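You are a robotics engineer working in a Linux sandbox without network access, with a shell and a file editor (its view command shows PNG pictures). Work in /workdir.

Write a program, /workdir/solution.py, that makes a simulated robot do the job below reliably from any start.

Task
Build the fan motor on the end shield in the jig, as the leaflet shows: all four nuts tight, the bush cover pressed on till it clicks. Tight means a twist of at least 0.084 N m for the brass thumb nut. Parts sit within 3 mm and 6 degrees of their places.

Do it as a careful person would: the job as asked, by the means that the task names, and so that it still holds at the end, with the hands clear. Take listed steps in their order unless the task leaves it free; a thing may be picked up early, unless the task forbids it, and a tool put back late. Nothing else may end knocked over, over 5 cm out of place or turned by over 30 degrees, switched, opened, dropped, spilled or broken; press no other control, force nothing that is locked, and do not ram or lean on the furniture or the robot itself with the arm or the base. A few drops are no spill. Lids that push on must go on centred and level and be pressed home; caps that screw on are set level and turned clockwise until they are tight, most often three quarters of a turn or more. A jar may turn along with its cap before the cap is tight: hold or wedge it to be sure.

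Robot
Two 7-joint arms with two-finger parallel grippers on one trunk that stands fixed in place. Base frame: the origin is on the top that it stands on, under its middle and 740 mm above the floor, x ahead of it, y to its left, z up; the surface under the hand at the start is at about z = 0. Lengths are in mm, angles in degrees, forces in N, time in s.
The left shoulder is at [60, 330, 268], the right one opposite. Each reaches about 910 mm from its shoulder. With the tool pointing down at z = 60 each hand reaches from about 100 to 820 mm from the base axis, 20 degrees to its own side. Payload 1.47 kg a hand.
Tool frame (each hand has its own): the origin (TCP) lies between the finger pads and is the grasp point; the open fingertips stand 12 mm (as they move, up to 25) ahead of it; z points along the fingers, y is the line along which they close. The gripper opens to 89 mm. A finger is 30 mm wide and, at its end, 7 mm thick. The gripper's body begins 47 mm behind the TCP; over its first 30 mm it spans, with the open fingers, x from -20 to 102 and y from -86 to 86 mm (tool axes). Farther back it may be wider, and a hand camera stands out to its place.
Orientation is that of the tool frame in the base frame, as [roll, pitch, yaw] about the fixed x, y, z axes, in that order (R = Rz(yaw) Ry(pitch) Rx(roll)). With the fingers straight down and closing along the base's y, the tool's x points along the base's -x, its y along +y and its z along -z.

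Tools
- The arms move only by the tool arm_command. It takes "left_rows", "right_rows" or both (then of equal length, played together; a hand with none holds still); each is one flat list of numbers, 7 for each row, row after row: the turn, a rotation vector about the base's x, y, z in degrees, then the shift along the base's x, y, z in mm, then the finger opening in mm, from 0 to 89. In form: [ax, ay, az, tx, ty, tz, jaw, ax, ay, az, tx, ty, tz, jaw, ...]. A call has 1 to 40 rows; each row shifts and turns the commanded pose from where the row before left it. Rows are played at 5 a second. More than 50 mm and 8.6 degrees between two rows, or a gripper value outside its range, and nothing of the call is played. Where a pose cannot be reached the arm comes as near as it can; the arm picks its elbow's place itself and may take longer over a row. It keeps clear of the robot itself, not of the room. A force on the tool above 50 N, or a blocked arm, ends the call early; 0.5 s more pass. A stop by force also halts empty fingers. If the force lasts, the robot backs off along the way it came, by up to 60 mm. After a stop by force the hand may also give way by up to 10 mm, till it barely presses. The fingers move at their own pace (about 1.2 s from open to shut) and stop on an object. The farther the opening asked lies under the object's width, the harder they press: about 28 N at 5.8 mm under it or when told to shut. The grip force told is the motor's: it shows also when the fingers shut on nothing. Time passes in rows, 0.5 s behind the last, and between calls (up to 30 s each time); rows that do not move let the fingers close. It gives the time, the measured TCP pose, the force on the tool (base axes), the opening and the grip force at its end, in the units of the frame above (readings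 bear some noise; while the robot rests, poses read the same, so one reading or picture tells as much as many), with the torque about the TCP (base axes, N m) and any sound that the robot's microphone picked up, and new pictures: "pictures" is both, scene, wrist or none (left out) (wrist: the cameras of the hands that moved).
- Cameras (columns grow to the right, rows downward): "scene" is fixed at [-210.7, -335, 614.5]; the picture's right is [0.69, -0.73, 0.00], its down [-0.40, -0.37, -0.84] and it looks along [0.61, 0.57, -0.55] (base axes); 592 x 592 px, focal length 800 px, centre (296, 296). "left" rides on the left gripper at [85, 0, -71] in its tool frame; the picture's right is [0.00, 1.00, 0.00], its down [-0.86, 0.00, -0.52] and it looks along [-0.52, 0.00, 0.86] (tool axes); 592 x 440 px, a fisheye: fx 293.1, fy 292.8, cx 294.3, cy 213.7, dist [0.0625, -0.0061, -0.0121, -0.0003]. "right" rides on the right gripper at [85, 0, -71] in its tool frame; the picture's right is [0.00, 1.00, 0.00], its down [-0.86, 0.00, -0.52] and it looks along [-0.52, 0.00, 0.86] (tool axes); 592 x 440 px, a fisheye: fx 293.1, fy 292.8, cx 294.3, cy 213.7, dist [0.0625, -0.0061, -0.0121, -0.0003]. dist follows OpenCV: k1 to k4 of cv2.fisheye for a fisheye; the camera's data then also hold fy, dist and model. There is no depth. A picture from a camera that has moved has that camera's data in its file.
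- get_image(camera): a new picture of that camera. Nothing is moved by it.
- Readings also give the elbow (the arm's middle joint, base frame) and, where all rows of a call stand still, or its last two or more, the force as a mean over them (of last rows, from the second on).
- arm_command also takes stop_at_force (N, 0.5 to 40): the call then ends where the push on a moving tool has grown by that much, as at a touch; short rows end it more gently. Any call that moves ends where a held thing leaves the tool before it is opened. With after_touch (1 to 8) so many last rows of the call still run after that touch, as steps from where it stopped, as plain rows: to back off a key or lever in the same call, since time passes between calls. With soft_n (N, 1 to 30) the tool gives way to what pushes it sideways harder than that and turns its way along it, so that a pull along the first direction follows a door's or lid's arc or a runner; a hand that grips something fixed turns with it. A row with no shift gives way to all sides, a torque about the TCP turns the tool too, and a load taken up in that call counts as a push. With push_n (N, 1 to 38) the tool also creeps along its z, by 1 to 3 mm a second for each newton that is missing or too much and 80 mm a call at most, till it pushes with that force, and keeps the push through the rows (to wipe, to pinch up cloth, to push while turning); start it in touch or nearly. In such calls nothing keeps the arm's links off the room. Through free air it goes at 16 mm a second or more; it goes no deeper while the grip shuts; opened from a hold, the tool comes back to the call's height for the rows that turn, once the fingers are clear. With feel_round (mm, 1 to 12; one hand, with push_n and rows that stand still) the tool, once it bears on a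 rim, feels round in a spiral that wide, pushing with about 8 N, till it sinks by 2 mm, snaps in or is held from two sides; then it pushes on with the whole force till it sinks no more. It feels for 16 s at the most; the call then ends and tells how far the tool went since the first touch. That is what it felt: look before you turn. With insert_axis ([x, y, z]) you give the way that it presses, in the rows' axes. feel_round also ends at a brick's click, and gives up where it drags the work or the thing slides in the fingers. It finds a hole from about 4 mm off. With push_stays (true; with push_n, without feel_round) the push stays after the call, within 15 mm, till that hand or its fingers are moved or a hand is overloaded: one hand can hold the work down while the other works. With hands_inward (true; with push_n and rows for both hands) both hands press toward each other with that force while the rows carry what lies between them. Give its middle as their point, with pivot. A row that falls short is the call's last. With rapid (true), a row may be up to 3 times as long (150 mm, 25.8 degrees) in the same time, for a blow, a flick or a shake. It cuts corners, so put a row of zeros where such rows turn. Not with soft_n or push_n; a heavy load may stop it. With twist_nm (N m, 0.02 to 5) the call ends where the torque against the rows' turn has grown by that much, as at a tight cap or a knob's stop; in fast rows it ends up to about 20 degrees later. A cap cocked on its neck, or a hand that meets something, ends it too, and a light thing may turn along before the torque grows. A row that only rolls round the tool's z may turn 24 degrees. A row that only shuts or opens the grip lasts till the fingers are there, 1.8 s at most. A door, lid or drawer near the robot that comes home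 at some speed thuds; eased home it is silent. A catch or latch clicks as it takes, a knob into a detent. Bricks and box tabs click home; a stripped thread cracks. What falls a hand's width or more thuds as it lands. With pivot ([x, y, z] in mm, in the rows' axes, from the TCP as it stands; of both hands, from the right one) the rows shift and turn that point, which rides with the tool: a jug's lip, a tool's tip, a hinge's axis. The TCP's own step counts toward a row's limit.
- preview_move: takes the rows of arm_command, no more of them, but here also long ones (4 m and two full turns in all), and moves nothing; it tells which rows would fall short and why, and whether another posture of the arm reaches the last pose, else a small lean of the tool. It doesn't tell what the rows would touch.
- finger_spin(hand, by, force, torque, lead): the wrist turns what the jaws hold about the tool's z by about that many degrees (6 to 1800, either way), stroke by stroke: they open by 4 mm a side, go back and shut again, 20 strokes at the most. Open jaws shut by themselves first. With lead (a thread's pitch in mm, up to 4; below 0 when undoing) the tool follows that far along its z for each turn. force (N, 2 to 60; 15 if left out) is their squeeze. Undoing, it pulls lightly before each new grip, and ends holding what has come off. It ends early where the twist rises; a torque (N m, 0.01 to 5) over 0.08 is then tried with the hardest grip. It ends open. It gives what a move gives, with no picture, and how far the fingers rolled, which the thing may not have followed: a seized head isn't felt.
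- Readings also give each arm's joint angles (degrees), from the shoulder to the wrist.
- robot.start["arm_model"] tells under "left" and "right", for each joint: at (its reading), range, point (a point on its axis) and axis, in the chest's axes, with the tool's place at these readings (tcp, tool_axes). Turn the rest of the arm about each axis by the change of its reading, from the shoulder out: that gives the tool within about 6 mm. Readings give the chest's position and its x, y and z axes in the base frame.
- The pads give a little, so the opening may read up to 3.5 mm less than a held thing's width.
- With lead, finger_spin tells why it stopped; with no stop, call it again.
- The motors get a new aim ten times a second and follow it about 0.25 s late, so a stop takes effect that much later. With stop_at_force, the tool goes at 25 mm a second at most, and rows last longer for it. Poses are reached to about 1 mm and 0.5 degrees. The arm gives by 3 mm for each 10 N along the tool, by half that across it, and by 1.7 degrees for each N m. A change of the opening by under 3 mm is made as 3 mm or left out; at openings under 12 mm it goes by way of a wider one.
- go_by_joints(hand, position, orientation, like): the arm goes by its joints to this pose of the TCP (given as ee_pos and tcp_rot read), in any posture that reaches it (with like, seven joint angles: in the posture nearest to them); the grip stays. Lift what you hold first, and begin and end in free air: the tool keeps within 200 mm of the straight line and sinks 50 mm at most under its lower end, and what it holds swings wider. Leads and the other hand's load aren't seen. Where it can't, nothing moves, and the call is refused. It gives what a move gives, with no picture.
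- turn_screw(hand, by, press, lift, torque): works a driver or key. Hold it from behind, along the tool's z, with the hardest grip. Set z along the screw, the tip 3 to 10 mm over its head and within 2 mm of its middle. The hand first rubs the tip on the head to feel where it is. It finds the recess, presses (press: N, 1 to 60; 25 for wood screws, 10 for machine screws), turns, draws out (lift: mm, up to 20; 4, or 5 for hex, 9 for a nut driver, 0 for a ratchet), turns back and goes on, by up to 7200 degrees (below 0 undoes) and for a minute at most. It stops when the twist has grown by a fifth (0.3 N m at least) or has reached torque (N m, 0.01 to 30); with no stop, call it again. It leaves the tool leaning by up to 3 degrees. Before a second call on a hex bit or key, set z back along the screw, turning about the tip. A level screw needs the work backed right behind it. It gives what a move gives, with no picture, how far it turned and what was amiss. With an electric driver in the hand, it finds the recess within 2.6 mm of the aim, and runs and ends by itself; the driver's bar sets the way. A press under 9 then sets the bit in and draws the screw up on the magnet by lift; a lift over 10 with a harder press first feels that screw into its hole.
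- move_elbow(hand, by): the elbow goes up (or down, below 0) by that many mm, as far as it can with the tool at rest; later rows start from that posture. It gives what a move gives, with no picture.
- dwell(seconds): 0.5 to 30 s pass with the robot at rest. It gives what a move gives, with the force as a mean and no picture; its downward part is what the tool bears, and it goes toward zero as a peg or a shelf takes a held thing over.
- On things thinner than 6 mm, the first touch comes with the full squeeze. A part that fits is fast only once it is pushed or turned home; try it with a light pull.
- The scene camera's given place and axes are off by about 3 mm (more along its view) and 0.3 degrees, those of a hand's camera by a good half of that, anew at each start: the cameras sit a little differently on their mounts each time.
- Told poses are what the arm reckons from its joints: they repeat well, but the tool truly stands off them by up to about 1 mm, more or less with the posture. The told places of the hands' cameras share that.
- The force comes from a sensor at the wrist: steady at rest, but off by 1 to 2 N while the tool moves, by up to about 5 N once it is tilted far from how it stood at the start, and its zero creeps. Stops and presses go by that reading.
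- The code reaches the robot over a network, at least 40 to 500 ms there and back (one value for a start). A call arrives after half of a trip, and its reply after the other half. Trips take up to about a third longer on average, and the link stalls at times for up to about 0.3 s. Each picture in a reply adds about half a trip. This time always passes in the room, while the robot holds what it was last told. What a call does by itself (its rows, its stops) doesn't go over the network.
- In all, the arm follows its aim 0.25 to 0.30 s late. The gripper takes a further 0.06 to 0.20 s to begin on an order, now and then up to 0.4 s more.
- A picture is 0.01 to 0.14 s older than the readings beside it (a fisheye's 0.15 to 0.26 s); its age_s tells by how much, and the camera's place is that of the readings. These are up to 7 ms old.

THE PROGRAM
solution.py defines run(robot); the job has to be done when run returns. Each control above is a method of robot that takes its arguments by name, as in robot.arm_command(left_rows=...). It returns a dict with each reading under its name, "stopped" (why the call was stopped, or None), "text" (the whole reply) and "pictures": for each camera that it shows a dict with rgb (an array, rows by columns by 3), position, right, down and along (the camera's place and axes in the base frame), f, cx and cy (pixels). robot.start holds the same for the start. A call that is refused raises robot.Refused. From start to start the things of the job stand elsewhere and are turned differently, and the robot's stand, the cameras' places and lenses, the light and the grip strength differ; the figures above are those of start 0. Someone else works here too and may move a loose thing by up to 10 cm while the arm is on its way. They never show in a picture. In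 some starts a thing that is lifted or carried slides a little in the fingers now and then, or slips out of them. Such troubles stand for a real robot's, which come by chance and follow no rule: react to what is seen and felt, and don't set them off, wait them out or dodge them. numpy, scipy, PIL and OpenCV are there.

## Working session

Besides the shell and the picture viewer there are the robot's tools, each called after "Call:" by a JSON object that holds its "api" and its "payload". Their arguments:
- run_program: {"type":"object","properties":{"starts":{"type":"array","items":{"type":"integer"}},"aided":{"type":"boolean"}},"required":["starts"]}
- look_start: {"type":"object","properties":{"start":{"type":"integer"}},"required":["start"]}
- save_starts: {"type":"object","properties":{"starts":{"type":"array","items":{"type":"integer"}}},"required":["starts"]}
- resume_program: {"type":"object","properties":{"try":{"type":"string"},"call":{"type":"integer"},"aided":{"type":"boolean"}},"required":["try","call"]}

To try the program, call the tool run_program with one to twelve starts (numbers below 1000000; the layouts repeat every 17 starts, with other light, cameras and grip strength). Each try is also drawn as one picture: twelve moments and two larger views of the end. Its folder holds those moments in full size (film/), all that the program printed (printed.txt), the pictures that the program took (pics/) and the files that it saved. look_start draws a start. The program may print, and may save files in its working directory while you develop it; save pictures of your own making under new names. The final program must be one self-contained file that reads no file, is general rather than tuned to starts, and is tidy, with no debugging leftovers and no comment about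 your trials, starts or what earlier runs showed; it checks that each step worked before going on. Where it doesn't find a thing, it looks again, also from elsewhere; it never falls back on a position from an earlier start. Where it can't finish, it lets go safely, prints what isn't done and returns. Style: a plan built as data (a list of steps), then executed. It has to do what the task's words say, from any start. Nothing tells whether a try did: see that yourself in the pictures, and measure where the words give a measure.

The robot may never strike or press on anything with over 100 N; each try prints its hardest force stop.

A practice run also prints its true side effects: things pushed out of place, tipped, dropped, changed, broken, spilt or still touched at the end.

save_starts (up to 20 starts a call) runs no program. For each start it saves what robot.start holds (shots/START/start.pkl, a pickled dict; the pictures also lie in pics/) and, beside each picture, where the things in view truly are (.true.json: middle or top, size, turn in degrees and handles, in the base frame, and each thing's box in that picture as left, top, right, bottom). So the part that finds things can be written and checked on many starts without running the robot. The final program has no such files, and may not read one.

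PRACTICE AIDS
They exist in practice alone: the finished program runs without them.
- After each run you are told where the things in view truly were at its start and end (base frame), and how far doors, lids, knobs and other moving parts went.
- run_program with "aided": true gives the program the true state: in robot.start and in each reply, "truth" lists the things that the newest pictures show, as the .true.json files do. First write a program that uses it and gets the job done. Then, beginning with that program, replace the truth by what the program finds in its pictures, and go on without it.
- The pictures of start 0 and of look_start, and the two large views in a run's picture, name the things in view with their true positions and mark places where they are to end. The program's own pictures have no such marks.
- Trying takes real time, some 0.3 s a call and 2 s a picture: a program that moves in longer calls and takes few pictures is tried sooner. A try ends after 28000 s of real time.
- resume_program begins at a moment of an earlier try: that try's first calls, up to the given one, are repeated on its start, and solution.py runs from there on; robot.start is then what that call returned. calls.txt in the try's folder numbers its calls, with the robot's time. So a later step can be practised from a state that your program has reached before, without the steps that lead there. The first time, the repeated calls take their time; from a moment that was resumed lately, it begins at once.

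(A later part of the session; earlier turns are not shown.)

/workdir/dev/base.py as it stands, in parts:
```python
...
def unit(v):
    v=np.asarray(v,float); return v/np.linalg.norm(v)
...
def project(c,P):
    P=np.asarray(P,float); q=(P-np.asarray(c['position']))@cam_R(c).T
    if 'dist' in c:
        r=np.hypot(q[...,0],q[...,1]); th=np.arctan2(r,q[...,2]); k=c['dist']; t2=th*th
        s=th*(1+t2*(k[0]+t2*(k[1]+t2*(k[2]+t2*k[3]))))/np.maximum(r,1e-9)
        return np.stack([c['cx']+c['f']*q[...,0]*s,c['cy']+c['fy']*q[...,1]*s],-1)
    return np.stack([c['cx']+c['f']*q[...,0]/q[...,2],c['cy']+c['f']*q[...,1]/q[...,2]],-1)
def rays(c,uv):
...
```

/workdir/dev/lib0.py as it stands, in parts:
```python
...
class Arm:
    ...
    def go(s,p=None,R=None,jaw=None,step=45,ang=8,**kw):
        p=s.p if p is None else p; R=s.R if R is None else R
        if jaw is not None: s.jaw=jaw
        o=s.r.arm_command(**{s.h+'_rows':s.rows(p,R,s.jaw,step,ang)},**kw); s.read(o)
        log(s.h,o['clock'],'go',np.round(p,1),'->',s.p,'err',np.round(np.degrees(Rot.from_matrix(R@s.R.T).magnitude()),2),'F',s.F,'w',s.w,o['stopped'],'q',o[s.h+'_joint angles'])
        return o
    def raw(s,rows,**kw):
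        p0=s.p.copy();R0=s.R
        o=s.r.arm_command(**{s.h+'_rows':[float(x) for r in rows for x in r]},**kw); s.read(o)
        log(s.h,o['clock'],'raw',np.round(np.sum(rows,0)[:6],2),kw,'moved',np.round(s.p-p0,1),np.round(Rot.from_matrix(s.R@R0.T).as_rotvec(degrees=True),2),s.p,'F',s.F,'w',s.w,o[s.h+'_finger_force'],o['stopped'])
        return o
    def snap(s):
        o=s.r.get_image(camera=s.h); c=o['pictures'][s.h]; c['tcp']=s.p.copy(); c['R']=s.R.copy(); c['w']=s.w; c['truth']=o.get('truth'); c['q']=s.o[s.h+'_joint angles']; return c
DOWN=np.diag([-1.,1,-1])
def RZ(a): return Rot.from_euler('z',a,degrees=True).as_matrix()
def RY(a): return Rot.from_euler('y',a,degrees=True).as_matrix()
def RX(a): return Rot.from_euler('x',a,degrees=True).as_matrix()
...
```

```bash
cd /workdir; D=$(ls -d runs/* | tail -1); echo $D; cut -c1-900 $D/log.txt | grep -v "^right_\|^chest"
```

```text
runs/004_start3
right 3.0 go [ 300 -300  330] -> [ 301.1 -299.2  329.8] err 0.14 F [-0.2  0.1  0.2] w 88.8 None q [11.1, -46.6, -2.4, 137.9, -1.7, 88.8, -110.5]
left 6.0 go [330 280 330] -> [329.8 279.5 328.9] err 0.14 F [-0.1  0.   0.1] w 88.8 None q [-3.3, -40.9, 9.4, 134.6, 6.1, 85.9, 93.3]
['stopped', 'text', 'taken', 'pictures']
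taken
[100, 256, 30] {'stopped': None, 'text': "left hand would fall short: row 1 (row 1: the arm would meet the robot's body; short by 131.0 mm and 0.0 degrees; no clear posture reaches the last pose from here)", 'left hand would fall short': "row 1 (row 1: the arm would meet the robot's body; short by 131.0 mm and 0.0 degrees; no clear posture reaches the last pose from here)", 'pictures': {}}
[75, -26, 30] {'stopped': None, 'text': 'left hand would fall short: row 1 (row 1: joint 7 at its end (1 is at the shoulder); short by 68.0 mm and 10.0 degrees; no clear posture reaches the last pose from here; it does with the tool turned by [-13.0, 27.0, 0.0] degrees about the base axes)', 'left hand would fall short': 'row 1 (row 1: joint 7 at its end (1 is at the shoulder); short by 68.0 mm and 10.0 degrees; no clear posture reaches the last pose from here; it does with the tool turned by [-13.0, 27.0, 0.0] degrees about the base axes)', 'pictures': {}}
[900, 0, 100] {'stopped': None, 'text': 'left hand would fall short: row 1 (row 1: the arm is stretched; short by 208.0 mm and 0.0 degrees; no clear posture reaches the last pose from here)', 'left hand would fall short': 'row 1 (row 1: the arm is stretched; short by 208.0 mm and 0.0 degrees; no clear posture reaches the last pose from here)', 'pictures': {}}
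[330, 280, 330] {'stopped': None, 'text': 'every row is in reach', 'every row is in reach': '', 'pictures': {}}
[310, -250, 330] {'stopped': None, 'text': 'left hand would fall short: row 1 (row 1: the arm would meet the other arm; short by 29.0 mm and 0.0 degrees; no clear posture reaches the last pose from here; it does with the tool turned by [-11.0, -11.0, 0.0] degrees about the base axes)', 'left hand would fall short': 'row 1 (row 1: the arm would meet the other arm; short by 29.0 mm and 0.0 degrees; no clear posture reaches the last pose from here; it does with the tool turned by [-11.0, -11.0, 0.0] degrees about the base axes)', 'pictures': {}}
[330, 280, -50] {'stopped': None, 'text': 'every row is in reach', 'every row is in reach': '', 'pictures': {}}
[330, 280, 130] {'stopped': None, 'text': 'every row is in reach', 'every row is in reach': '', 'pictures': {}}
8.1 [0, 0, -150] 4 0 {} err [-0.9 -0.2 -0.3] [-179.7, 0.0, 90.0]
     after dwell [-0.6 -0.1 -0.3]
10.0 [0, 0, -20] 1 0 {} err [-0.9 -0.2 -0.4] [-179.7, 0.0, 90.0]
     after dwell [-0.8  0.1 -0.2]
12.5 [0, 0, -20] 4 0 {} err [-0.3 -0.2 -1.2] [-179.8, 0.0, 90.0]
     after dwell [-0.3 -0.1 -1. ]
16.2 [0, 0, -20] 10 0 {} err [-0.3  0.2 -0.8] [-179.8, 0.0, 90.0]
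     after dwell [-0.3  0.3 -0.6]
18.7 [0, 0, -20] 1 3 {} err [-0.8  0.1 -0.5] [-179.8, 0.0, 90.0]
     after dwell [-0.7  0.1 -0.4]
21.2 [0, 0, 40] 1 3 {} err [-0.6 -0.4 -0.5] [-179.8, 0.0, 90.0]
     after dwell [-0.7 -0.3 -0.5]
23.9 [0, 0, -5] 5 0 {} err [ 0.  -0.5 -0.1] [-179.8, 0.0, 90.0]
     after dwell [ 0.  -0.5  0. ]
26.6 [0, 0, -5] 5 0 {} err [-0.2 -0.2 -0.3] [-179.8, 0.0, 90.0]
     after dwell [-0.1 -0.2 -0.2]
28.5 [0, 0, -5] 1 0 {'stop_at_force': 5} err [ 0.  -0.1 -0.5] [-179.8, 0.0, 90.0]
     after dwell [-0.2  0.  -0.6]
31.2 [0, 0, -10] 5 0 {'stop_at_force': 5} err [ 0.2 -0.1 -0.7] [-179.8, 0.0, 90.0]
     after dwell [ 0.2 -0.1 -0.6]
34.1 [3, 0, 0] 6 0 {} err [-0.1 -0.3 -0.8] [-179.8, 0.1, 90.1]
     after dwell [-0.1 -0.3 -0.7]
37.0 [0, 3, 0] 6 0 {} err [ 0.3 -0.4 -0.8] [-179.8, 0.0, 90.0]
     after dwell [ 0.4 -0.5 -0.7]
39.9 [-3, 0, 0] 6 0 {} err [ 0.4  0.  -0.9] [-179.8, 0.1, 90.0]
     after dwell [ 0.5  0.  -0.9]
42.8 [0, -3, 0] 6 0 {} err [-0.1  0.1 -1.2] [-179.8, 0.1, 90.0]
     after dwell [-0.1  0.2 -1.3]
45.1 [0.4, 0, 0] 1 2 {} err [-0.5  0.2 -1.3] [-179.8, 0.0, 90.0]
     after dwell [-0.5  0.2 -1.3]
47.5 [0.4, 0, 0] 1 2 {} err [-0.3 -0.6 -1.1] [-179.8, 0.1, 90.0]
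     after dwell [-0.3 -0.5 -1.1]
49.8 [0.4, 0, 0] 1 2 {} err [ 0.  -0.2 -1. ] [-179.8, 0.1, 90.0]
     after dwell [-0.1 -0.2 -1. ]
52.0 [0.4, 0, 0] 1 2 {} err [-0.5 -0.2 -1. ] [-179.8, 0.0, 90.0]
     after dwell [-0.5 -0.2 -1. ]
54.3 [0.4, 0, 0] 1 2 {} err [-0.9 -0.2 -1. ] [-179.8, 0.0, 90.0]
     after dwell [-0.9 -0.2 -1. ]
56.6 [0.4, 0, 0] 1 2 {} err [ 0.1 -0.3 -0.9] [-179.8, 0.0, 90.0]
     after dwell [ 0.1 -0.3 -0.9]
59.0 [0, 0.4, 0] 1 2 {} err [-0.5  0.1 -1.2] [-179.8, 0.0, 90.0]
     after dwell [-0.4  0.  -1.2]
61.2 [0, 0.4, 0] 1 2 {} err [-0.4 -0.4 -1.2] [-179.8, 0.0, 90.0]
     after dwell [-0.4 -0.4 -1.2]
63.6 [0, 0.4, 0] 1 2 {} err [-0.4 -0.8 -1.2] [-179.8, 0.0, 90.0]
     after dwell [-0.4 -0.8 -1.2]
65.8 [0, 0.4, 0] 1 2 {} err [ 0.   0.3 -0.1] [-179.8, 0.0, 90.0]
     after dwell [ 0.   0.3 -0.1]
68.2 [0, 0.4, 0] 1 2 {} err [ 0.  -0.1 -0.1] [-179.8, 0.0, 90.0]
     after dwell [ 0.  -0.1 -0.1]
70.5 [0, 0.4, 0] 1 2 {} err [ 0.  -0.5 -0.1] [-179.8, 0.0, 90.0]
     after dwell [ 0.  -0.5 -0.1]
clock: 71.5
left_ee_pos: [332.4, 281.9, 114.9]
left_tcp_rot: [-179.8, 0.0, 90.0]
left_contact_force: [-0.2, -0.2, -0.3]
left_mean force: [-0.2, -0.08, -0.29]
left_moment: [0.02, -0.03, 0.0]
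left_width: 50.0
left_finger_force: 0.1
left_joint angles: [-2.1, -29.5, 13.3, 163.8, 9.3, 45.5, 93.0]
left_elbow: [-39.1, 314.0, 547.9]
clock: 74.0
left_ee_pos: [350.5, 249.8, 300.0]
left_tcp_rot: [180.0, 0.1, 0.0]
left_contact_force: [-0.3, -0.3, -0.3]
left_moment: [0.06, -0.04, 0.0]
left_width: 50.0
left_finger_force: 0.1
left_joint angles: [4.3, -35.5, 8.4, 136.3, 4.9, 79.1, 10.2]
left_elbow: [-68.0, 332.0, 537.0]
clock: 77.0
left_ee_pos: [350.5, 249.8, 299.8]
left_tcp_rot: [-180.0, 0.1, 0.0]
left_contact_force: [-0.3, -0.2, -0.2]
left_mean force: [-0.29, -0.28, -0.17]
left_moment: [0.04, -0.05, 0.01]
left_width: 0.0
left_finger_force: 22.2
left_joint angles: [4.3, -35.5, 8.4, 136.3, 4.9, 79.1, 10.2]
left_elbow: [-68.0, 332.0, 537.0]
fingers rolled: 0.0
strokes: 0
stopped: the jaws are shut, and hold nothing
['stopped', 'text', 'clock', 'left_ee_pos', 'left_tcp_rot', 'left_contact_force', 'left_mean force', 'left_moment', 'left_width', 'left_finger_force', 'left_joint angles', 'left_elbow', 'right_ee_pos', 'right_tcp_rot', 'right_contact_force', 'right_mean force', 'right_moment', 'right_width', 'right_finger_force', 'right_joint angles', 'right_elbow', 'chest position', 'chest axes', 'fingers rolled', 'strokes', 'pictures']
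```

```bash
cd /workdir; python3 - <<'E'
import sys; sys.path.insert(0,'dev')
from base import *
np.set_printoptions(precision=1,suppress=True)
P=pickle.load(open('runs/003_start0/P.pkl','rb'))
off={'jig0':(0,0),'jig-120':(0,810),'jigtop':(750,810)}
def tri(*pts):
    A=np.zeros((3,3));b=np.zeros(3);o=[]
    for n,p in zip(off,pts):
        if p is None: continue
        uv=np.array([170,60])+(np.array(p)-off[n]+.5)/3-.5; c=P[n]
        d=unit(rays(c,uv)); M=np.eye(3)-np.outer(d,d); A+=M; b+=M@c['position']; o.append((c,uv))
    p=np.linalg.solve(A,b); return p,max(np.linalg.norm(project(c,p)-uv) for c,uv in o).round(1)
D={'wood++':((578,582),(745,1310),(1384,1572)),'wood+-':((75,580),(524,812),None),'wood-+':((641,88),None,(1380,974)),
'scr--':((30,140),(76,1127),(781,1023)),'scr++':((548,556),(706,1305),(1341,1532)),'scr+-':((99,554),(507,873),None),
'red--':((106,156),(132,1196),(850,1025)),'red-+':((511,150),(321,1432),(1258,1016)),'red+-':((149,497),(449,1010),(851,1428)),'red++':((489,497),(603,1304),(1263,1431)),
'tip--':((114,378),(184,1413),(827,1013)),'tip-+':((441,376),(331,1570),(1192,1002)),'tip+-':((156,622),(431,1297),(822,1379)),'tip++':((427,623),(552,1486),(1195,1380)),
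'post--':((186,258),(230,1252),(921,1096)),'post-+':((421,255),(340,1390),(1171,1095)),'post+-':((207,459),(415,1148),(921,1345)),'post++':((415,460),(513,1308),(1171,1343)),
'seat':((311,338),(375,1250),(1053,1221)),'pk--':((223,491),(474,1120),(937,1404)),'pk+-':((231,564),(566,1071),(941,1517)),'pk++':((404,562),(634,1231),(1163,1519)),'pk-+':(None,(556,1267),(1165,1404))}
for k,v in D.items(): print(k,*tri(*v))
E
cat > dev/e4.py <<'E'
def run(robot):
    L=Arm(robot,'left'); R=Arm(robot,'right')
    P={}
    def shot(A,n):
        A.raw([[0,0,0,0,0,0,A.jaw]]*2); P[n]=A.snap()
    R.go([300,-300,300],RZ(-90)@DOWN)
    J=np.array([310,269,0.])
    L.go(J+[0,0,250],RZ(-20)@DOWN)
    for yaw in (-20,-110,-200,-290):
        L.go(J+[0,0,125],RZ(yaw)@DOWN); shot(L,f'j{yaw}')
    for yaw in (-245,-155,-65):
        L.go(J+[0,0,190],RZ(yaw)@DOWN); shot(L,f'jh{yaw}')
    for n,Rt in (('ta',RZ(-90)@RY(28)@DOWN),('tb',RZ(-90)@RY(-22)@DOWN),('tc',RZ(-180)@RX(22)@DOWN),('td',RZ(-180)@RX(-22)@DOWN)):
        L.go(J+[0,0,160],Rt); shot(L,n)
    L.go([330,300,220],RZ(-180)@DOWN)
    for n,p,z,yaw in (('cap',[362,429],52,-150),('cap2',[362,429],52,-60),('rack1',[420,429],45,-180),('rack2',[420,484],45,-180),('block',[326,533],50,-180),('stator',[295,611],62,-180),('stator2',[295,611],62,-100),('bush',[481,313],32,-100),('spacer',[472,206],32,-100),('collar',[365,139],35,-240),('shield',[356,47],48,-200),('shield2',[356,47],48,-290)):
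        Rt=RZ(yaw)@DOWN
        L.go([*L.p[:2],150]); 
        if abs(Rot.from_matrix(Rt@L.R.T).as_rotvec(degrees=True)[2])>100: L.go(None,RZ(-170)@DOWN)
        L.go([*p,150],Rt); L.go([*p,z],Rt); shot(L,n)
    L.go([*L.p[:2],200]); L.go([400,300,220],RZ(-180)@DOWN); L.go([330,480,250],RZ(-180)@DOWN)
    for n,p,z,yaw in (('nutA',[435,-57],32,-77),('nutB',[435,-57],32,-122),('nutC',[231,-35],32,-84),('nutD',[231,-35],32,-174),('nutE',[286,140],32,-178),('cover',[174,169],36,-180),('rot1',[201,354],130,-180),('rot2',[201,354],130,-270)):
        Rt=RZ(yaw)@DOWN
        R.go([*R.p[:2],160]); R.go([*p,160],Rt); R.go([*p,z],Rt); shot(R,n)
    R.go([*R.p[:2],200]); R.go([330,-200,200],RZ(-180)@DOWN)
    Rt=RZ(90)@RY(-55)@DOWN
    R.go([330,-150,200],RZ(-270)@DOWN); R.go([330,-60,230],Rt)
    for yaw in (-180,-90):
        for w in (88,16):
            L.go([330,150,200],RZ(yaw)@DOWN,jaw=w); L.raw([[0,0,0,0,0,0,w]]); shot(R,f'hand{yaw}_{w}'); P[f'hand{yaw}_{w}']['other']=(L.p,L.R,L.w)
    pickle.dump(P,open('P.pkl','wb'))
E
cat dev/base.py dev/lib0.py dev/e4.py > solution.py
```

```text
wood++ [338.3 301.6 111.5] 87.9
wood+- [337.4 286.4  96.8] 152.2
wood-+ [244.4 334.5  17.9] 0.4
scr-- [268.1 269.2  91.7] 127.7
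scr++ [336.2 297.8 103.9] 77.7
scr+- [344.  277.8  65.1] 108.8
red-- [258.9 254.   38.9] 72.8
red-+ [271.7 287.7  86.5] 63.1
red+- [338.  252.6  32.2] 80.0
red++ [328.  290.1  87.4] 55.9
tip-- [272.7 252.7  86.9] 46.4
tip-+ [282.2 279.8 114.2] 42.5
tip+- [322.5 250.2  81.5] 46.4
tip++ [320.3 280.9 115.4] 42.0
post-- [273.5 251.8  26.1] 37.0
post-+ [281.5 279.1  70.6] 33.2
post+- [324.1 251.   21.5] 38.7
post++ [319.2 279.9  71.4] 33.4
seat [299.8 264.3  25.7] 1.4
pk-- [338.3 250.5  12.9] 33.2
pk+- [363.8 249.9   9.9] 33.1
pk++ [346.  279.5  66.7] 29.7
pk-+ [333.8 281.3  87.5] 20.7
```

Call:
{"api": "run_program", "payload": {"starts": [0], "aided": true}}

```text
start 0: the program ran to its end; ended at 266 s after 161 calls; force stops 0; side effects: none; picture: runs/005_start0/film.png
truly, at the start (base frame, mm): bronze bush middle [481.0, 313.0, 7.0], turned 42.0 degrees; felt oil ring middle [420.0, 539.0, 23.0], turned -90.0 degrees; bronze bush middle [218.0, 439.0, 7.0], turned -13.0 degrees; felt oil ring middle [420.0, 484.0, 23.0], turned -90.0 degrees; wound stator middle [295.0, 611.0, 21.0], turned -144.0 degrees; cage rotor middle [201.0, 354.0, 50.0], turned -20.0 degrees; blue spacer middle [472.0, 206.0, 6.0], turned 69.0 degrees; red fibre washer middle [420.0, 429.0, 22.0], turned -90.0 degrees; front end shield middle [356.0, 47.0, 13.0], turned 53.0 degrees; white shaft collar middle [365.0, 139.0, 8.0], turned 116.0 degrees; box capacitor middle [362.0, 429.0, 16.0], turned -116.0 degrees; brass thumb nut middle [435.0, -57.0, 7.0], turned 103.0 degrees; brass thumb nut middle [231.0, -35.0, 7.0], turned 96.0 degrees; brass thumb nut middle [286.0, 140.0, 7.0], turned 2.0 degrees; brass thumb nut middle [83.0, 137.0, 7.0], turned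 -33.0 degrees; black bush cover middle [174.0, 169.0, 8.0], turned -139.0 degrees
truly, at the end (base frame, mm): bronze bush middle [481.0, 313.0, 7.0], turned 42.0 degrees; felt oil ring middle [420.0, 539.0, 23.0], turned -90.0 degrees; bronze bush middle [218.0, 439.0, 7.0], turned -13.0 degrees; felt oil ring middle [420.0, 484.0, 23.0], turned -90.0 degrees; wound stator middle [295.0, 611.0, 21.0], turned -144.0 degrees; cage rotor middle [201.0, 354.0, 50.0], turned -20.0 degrees; blue spacer middle [472.0, 206.0, 6.0], turned 69.0 degrees; red fibre washer middle [420.0, 429.0, 22.0], turned -90.0 degrees; front end shield middle [356.0, 47.0, 13.0], turned 53.0 degrees; white shaft collar middle [365.0, 139.0, 8.0], turned 116.0 degrees; box capacitor middle [362.0, 429.0, 16.0], turned -116.0 degrees; brass thumb nut middle [435.0, -57.0, 7.0], turned 103.0 degrees; brass thumb nut middle [231.0, -35.0, 7.0], turned 96.0 degrees; brass thumb nut middle [286.0, 140.0, 7.0], turned 2.0 degrees; brass thumb nut middle [83.0, 137.0, 7.0], turned -33.0 degrees; black bush cover middle [174.0, 169.0, 8.0], turned -139.0 degrees
```

```bash
cd /workdir; cat > dev/viz.py <<'E'
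import numpy as np, cv2
def sheet(items,fn,cols=3,crop=None,z=1):
    ims=[]
    for n,im in items:
        im=im[...,::-1]
        if crop: im=im[crop[1]:crop[3],crop[0]:crop[2]]
        im=cv2.resize(im,None,fx=z,fy=z,interpolation=cv2.INTER_CUBIC).copy()
        cv2.putText(im,str(n),(5,18),0,.6,(0,255,255),2); ims.append(im)
    while len(ims)%cols: ims.append(np.zeros_like(ims[0]))
    cv2.imwrite(fn,np.vstack([np.hstack(ims[i:i+cols]) for i in range(0,len(ims),cols)]))
E
python3 - <<'E'
import sys; sys.path.insert(0,'dev')
from base import *
from viz import *
np.set_printoptions(precision=1,suppress=True)
P=pickle.load(open('runs/003_start0/P.pkl','rb'))
off={'jig0':(0,0),'jig-120':(0,810),'jigtop':(750,810)}
def tri(*pts):
    A=np.zeros((3,3));b=np.zeros(3);o=[]
    for n,p in zip(off,pts):
        if p is None: continue
        uv=np.array([170,60])+(np.array(p)-off[n]+.5)/3-.5; c=P[n]
        d=unit(rays(c,uv)); M=np.eye(3)-np.outer(d,d); A+=M; b+=M@c['position']; o.append((c,uv))
    p=np.linalg.solve(A,b); return p-[300,264.3,0],max(np.linalg.norm(project(c,p)-uv) for c,uv in o).round(1)
D={'wood++':((578,582),(524,812),(1384,1572)),'wood+-':((75,580),(745,1310),None),'wood-+':((641,88),(25,1113),(1380,974)),
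'scr-+':((596,131),(76,1127),(1339,1012)),'scr++':((548,556),(507,873),(1341,1532)),'scr+-':((99,554),(706,1305),None),
'red--':((106,156),(321,1432),(850,1025)),'red-+':((511,150),(132,1196),(1258,1016)),'red+-':((149,497),(603,1304),(851,1428)),'red++':((489,497),(449,1010),(1263,1431)),
'tip--':((114,378),(331,1570),(827,1013)),'tip-+':((441,376),(184,1413),(1192,1002)),'tip+-':((156,622),(552,1486),(822,1379)),'tip++':((427,623),(431,1297),(1195,1380)),
'post--':((186,258),(340,1390),(921,1096)),'post-+':((421,255),(230,1252),(1171,1095)),'post+-':((207,459),(513,1308),(921,1345)),'post++':((415,460),(415,1148),(1171,1343)),
'seat':((311,338),(375,1250),(1053,1221)),'pk--':((223,491),(556,1267),(937,1404)),'pk+-':((231,564),(634,1231),(941,1517)),'pk++':((404,562),(566,1071),(1163,1519)),'pk-+':(None,(474,1120),(1165,1404))}
for k,v in D.items(): print(k,*tri(*v))
P=pickle.load(open('runs/005_start0/P.pkl','rb'))
sheet([(n,P[n]['rgb']) for n in P if n.startswith('hand')],'dev/a.png',2,(100,0,500,330),2)
sheet([(n,P[n]['rgb']) for n in ('nutA','nutB','nutC','nutD','nutE','rot1','rot2','cap2','stator2','shield2')],'dev/b.png',5,(205,130,385,330),2)
E
grep -v None runs/005_start0/log.txt; awk '{for(i=1;i<=NF;i++) if($i=="err" && $(i+1)>1) print}' runs/005_start0/log.txt | cut -c1-200
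```

```text
wood++ [74.5 69.9 18.9] 1.4
wood+- [ 75.4 -69.7  18. ] 0.1
wood-+ [-55.2  69.8  17.6] 1.8
scr-+ [-45.7  60.2  19. ] 1.5
scr++ [65.4 60.3 18.5] 1.6
scr+- [ 65.8 -61.   18.9] 0.8
red-- [-41.8 -42.4  24.8] 1.6
red-+ [-41.9  41.2  25.9] 2.4
red+- [ 41.4 -41.5  26.2] 1.4
red++ [41.6 41.9 25.7] 1.3
tip-- [-23.2 -23.   94. ] 1.2
tip-+ [-23.4  23.1  94.2] 1.8
tip+- [ 22.8 -23.1  94.1] 1.4
tip++ [22.7 22.9 93.6] 1.6
post-- [-23.3 -23.5  38.4] 1.5
post-+ [-23.3  22.8  39.7] 1.6
post+- [ 23.3 -23.3  38.1] 1.6
post++ [22.9 23.  39. ] 1.6
seat [-0.2  0.  25.7] 1.4
pk-- [ 35.6 -21.8  32.2] 2.1
pk+- [ 56.3 -21.2  34. ] 0.8
pk++ [57.2 21.2 32.4] 1.8
pk-+ [35.2 21.1 33.9] 2.2
right 226.5 go [201 354 160] -> [179.2 199.8 160.1] err 89.8 F [ 0.1 -0.3 -0.2] w 88.8 None q [33.1, 25.8, 50.8, 105.4, -23.0, 59.5, 93.1]
right 227.7 go [201 354 130] -> [179.3 199.8 160.1] err 89.8 F [ 0.3 -0.2 -0.2] w 88.8 None q [33.1, 25.8, 50.8, 105.4, -23.0, 59.5, 93.1]
```

View /workdir/dev/a.png

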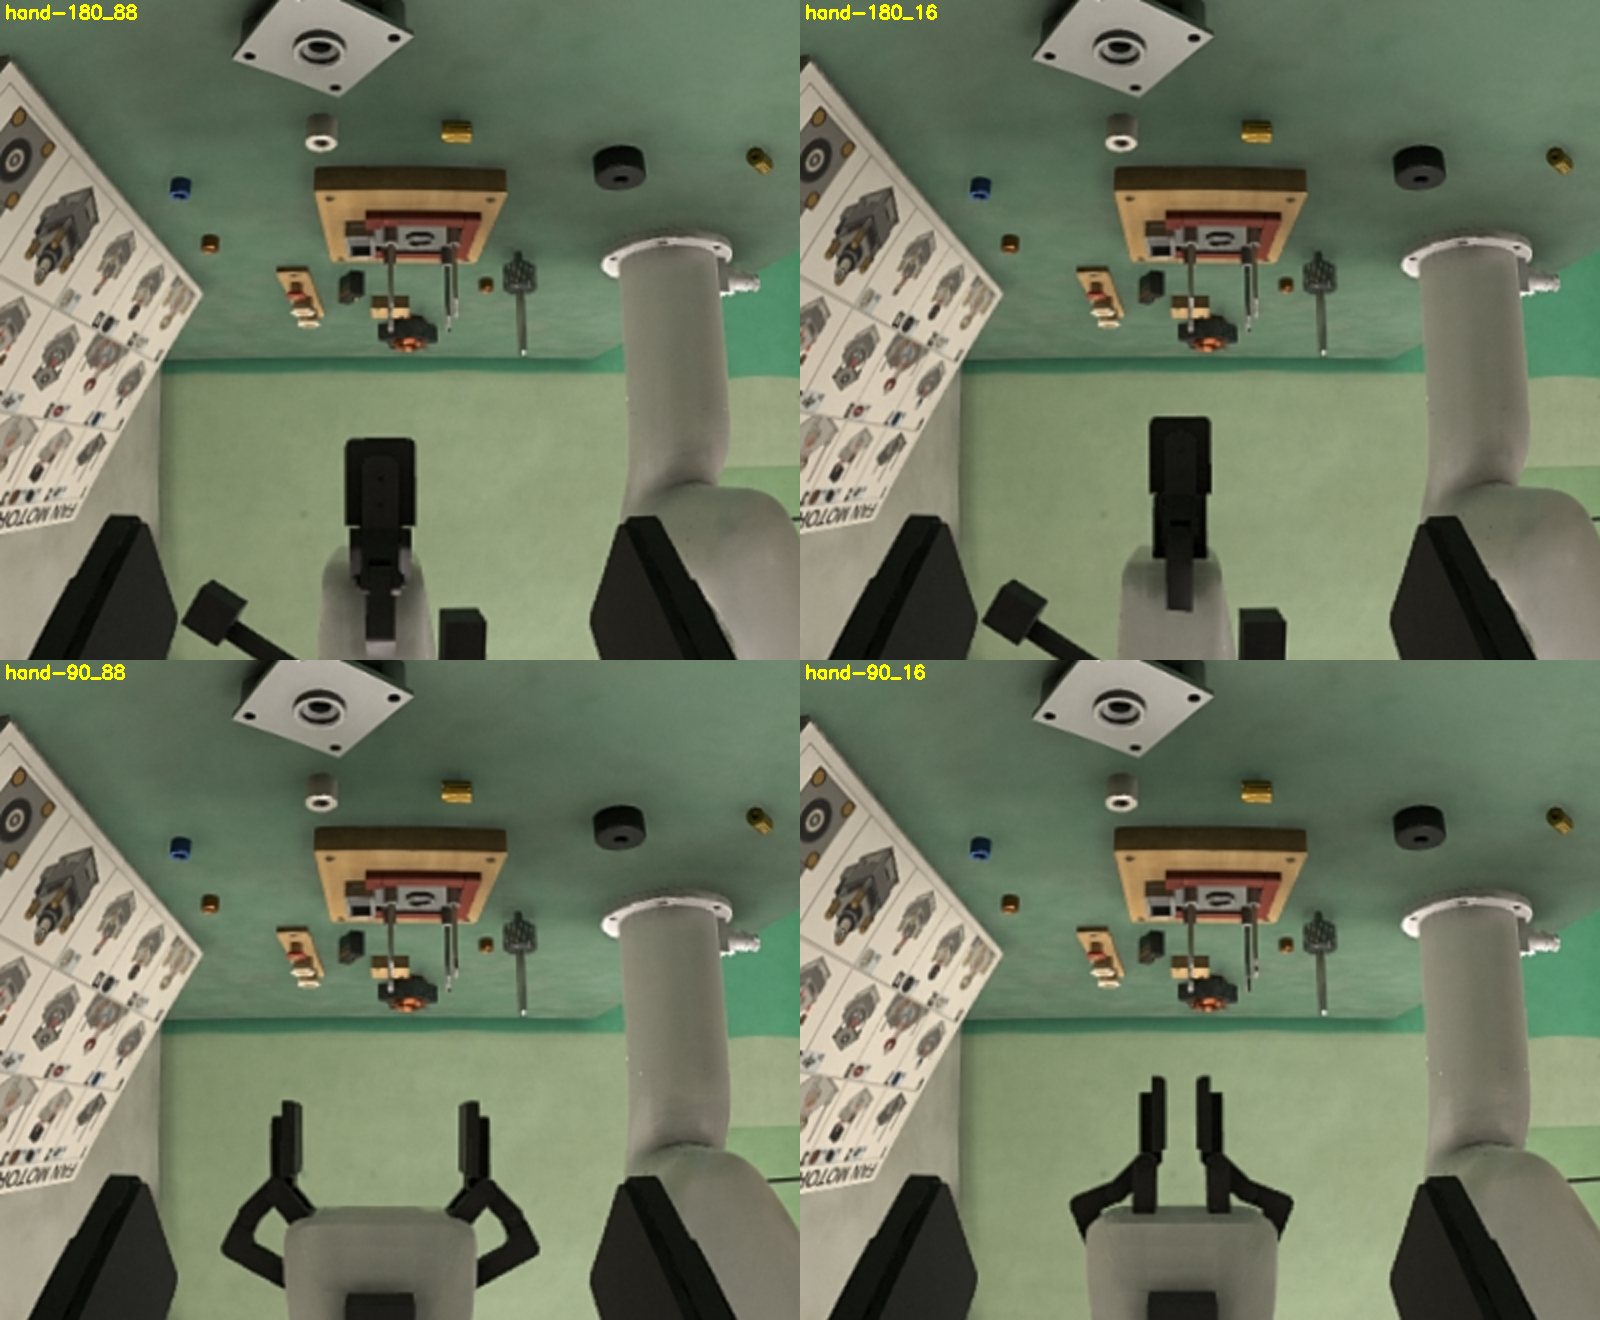

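View /workdir/dev/b.png

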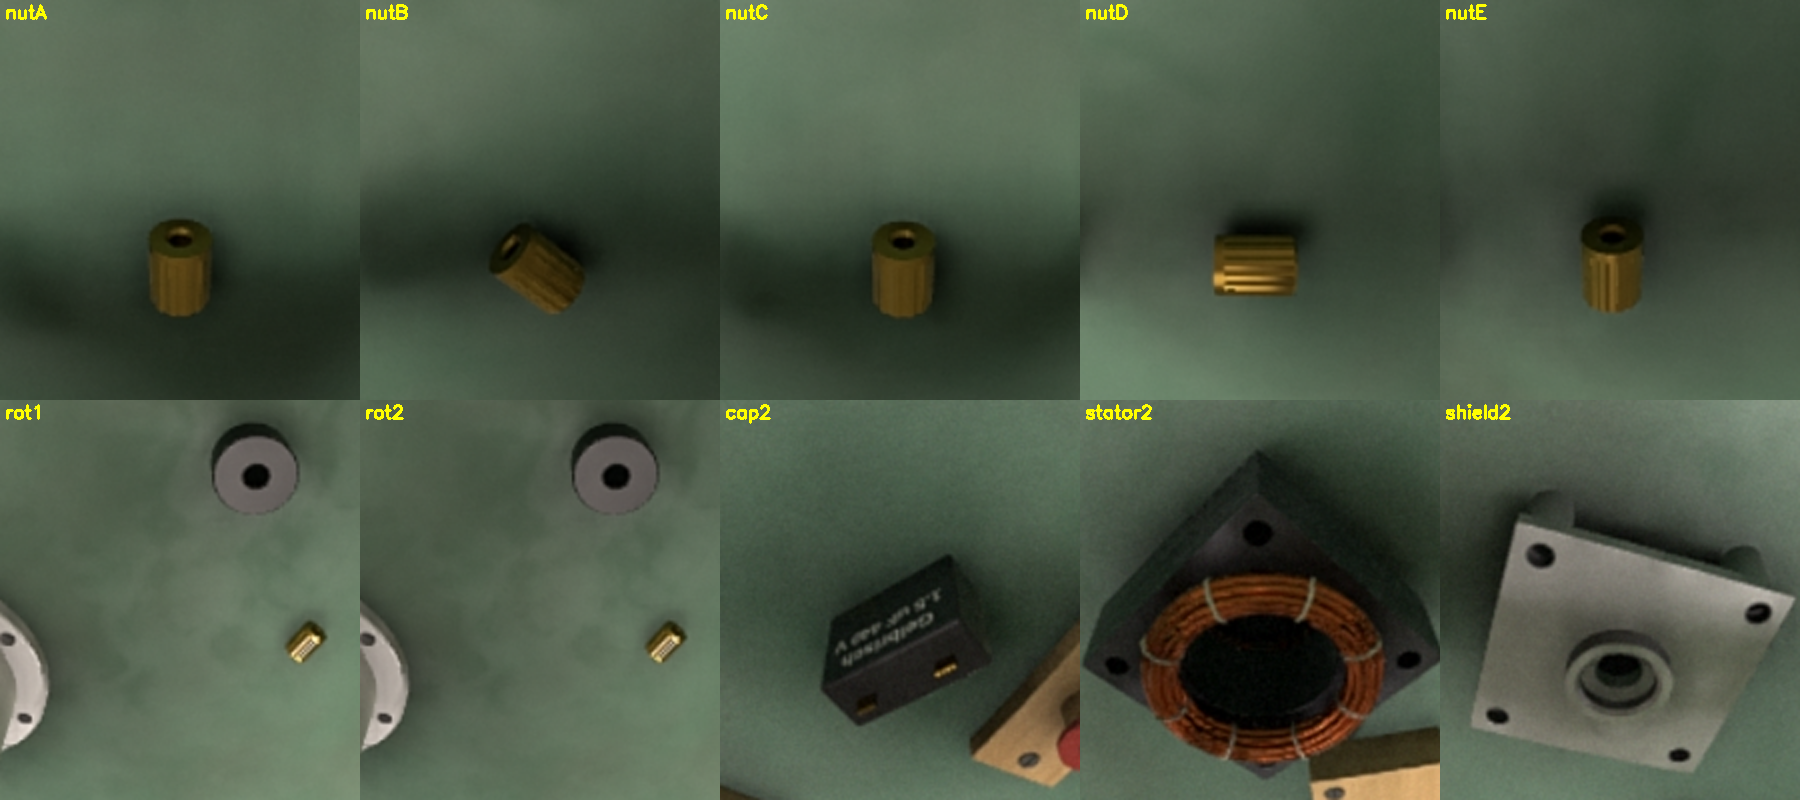

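```bash
cd /workdir; python3 - <<'E'
import sys; sys.path.insert(0,'dev')
from base import *
from viz import *
P=pickle.load(open('runs/005_start0/P.pkl','rb'))
ims=[]
for n,ax in (('hand-90_88',1),('hand-90_16',1),('hand-180_16',0)):
    c=P[n]; p,R,w=c['other']
    U,V=np.meshgrid(np.arange(-110,110,.4),np.arange(-150,40,.4))
    X=p+U[...,None]*R[:,ax]+V[...,None]*R[:,2]
    uv=project(c,X).astype(np.float32); im=cv2.remap(c['rgb'],uv[...,0],uv[...,1],cv2.INTER_CUBIC)
    im=(255*(im/255.)**.6).astype(np.uint8)
    for u in range(-100,101,20):
        for v in range(-140,40,20): cv2.circle(im,(int((u+110)/.4),int((v+150)/.4)),1,(255,0,0) if u==0 or v==0 else (255,255,0),-1)
    ims.append((n,im))
s=pickle.load(open('shots/8/start.pkl','rb')); c=s['pictures']['scene']
s5=pickle.load(open('shots/13/start.pkl','rb')); 
for s,h,ax in ((s,'right',1),(s5,'left',0),(pickle.load(open('shots/0/start.pkl','rb')),'right',0)):
    c=s['pictures']['scene']; p=np.array(s[h+'_ee_pos']); R=np.diag([-1.,1,-1])
    U,V=np.meshgrid(np.arange(-110,110,.4)*1.5,np.arange(-150,40,.4)*1.5)
    X=p+U[...,None]*R[:,ax]+V[...,None]*R[:,2]
    uv=project(c,X).astype(np.float32); im=cv2.remap(c['rgb'],uv[...,0],uv[...,1],cv2.INTER_CUBIC)
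    for u in range(-160,161,20):
        for v in range(-220,60,20): cv2.circle(im,(int((u/1.5+110)/.4),int((v/1.5+150)/.4)),1,(255,0,0) if u==0 or v==0 else (255,255,0),-1)
    ims.append((h,im))
sheet(ims,'dev/a.png',3)
E
```

```text
(no output)
```

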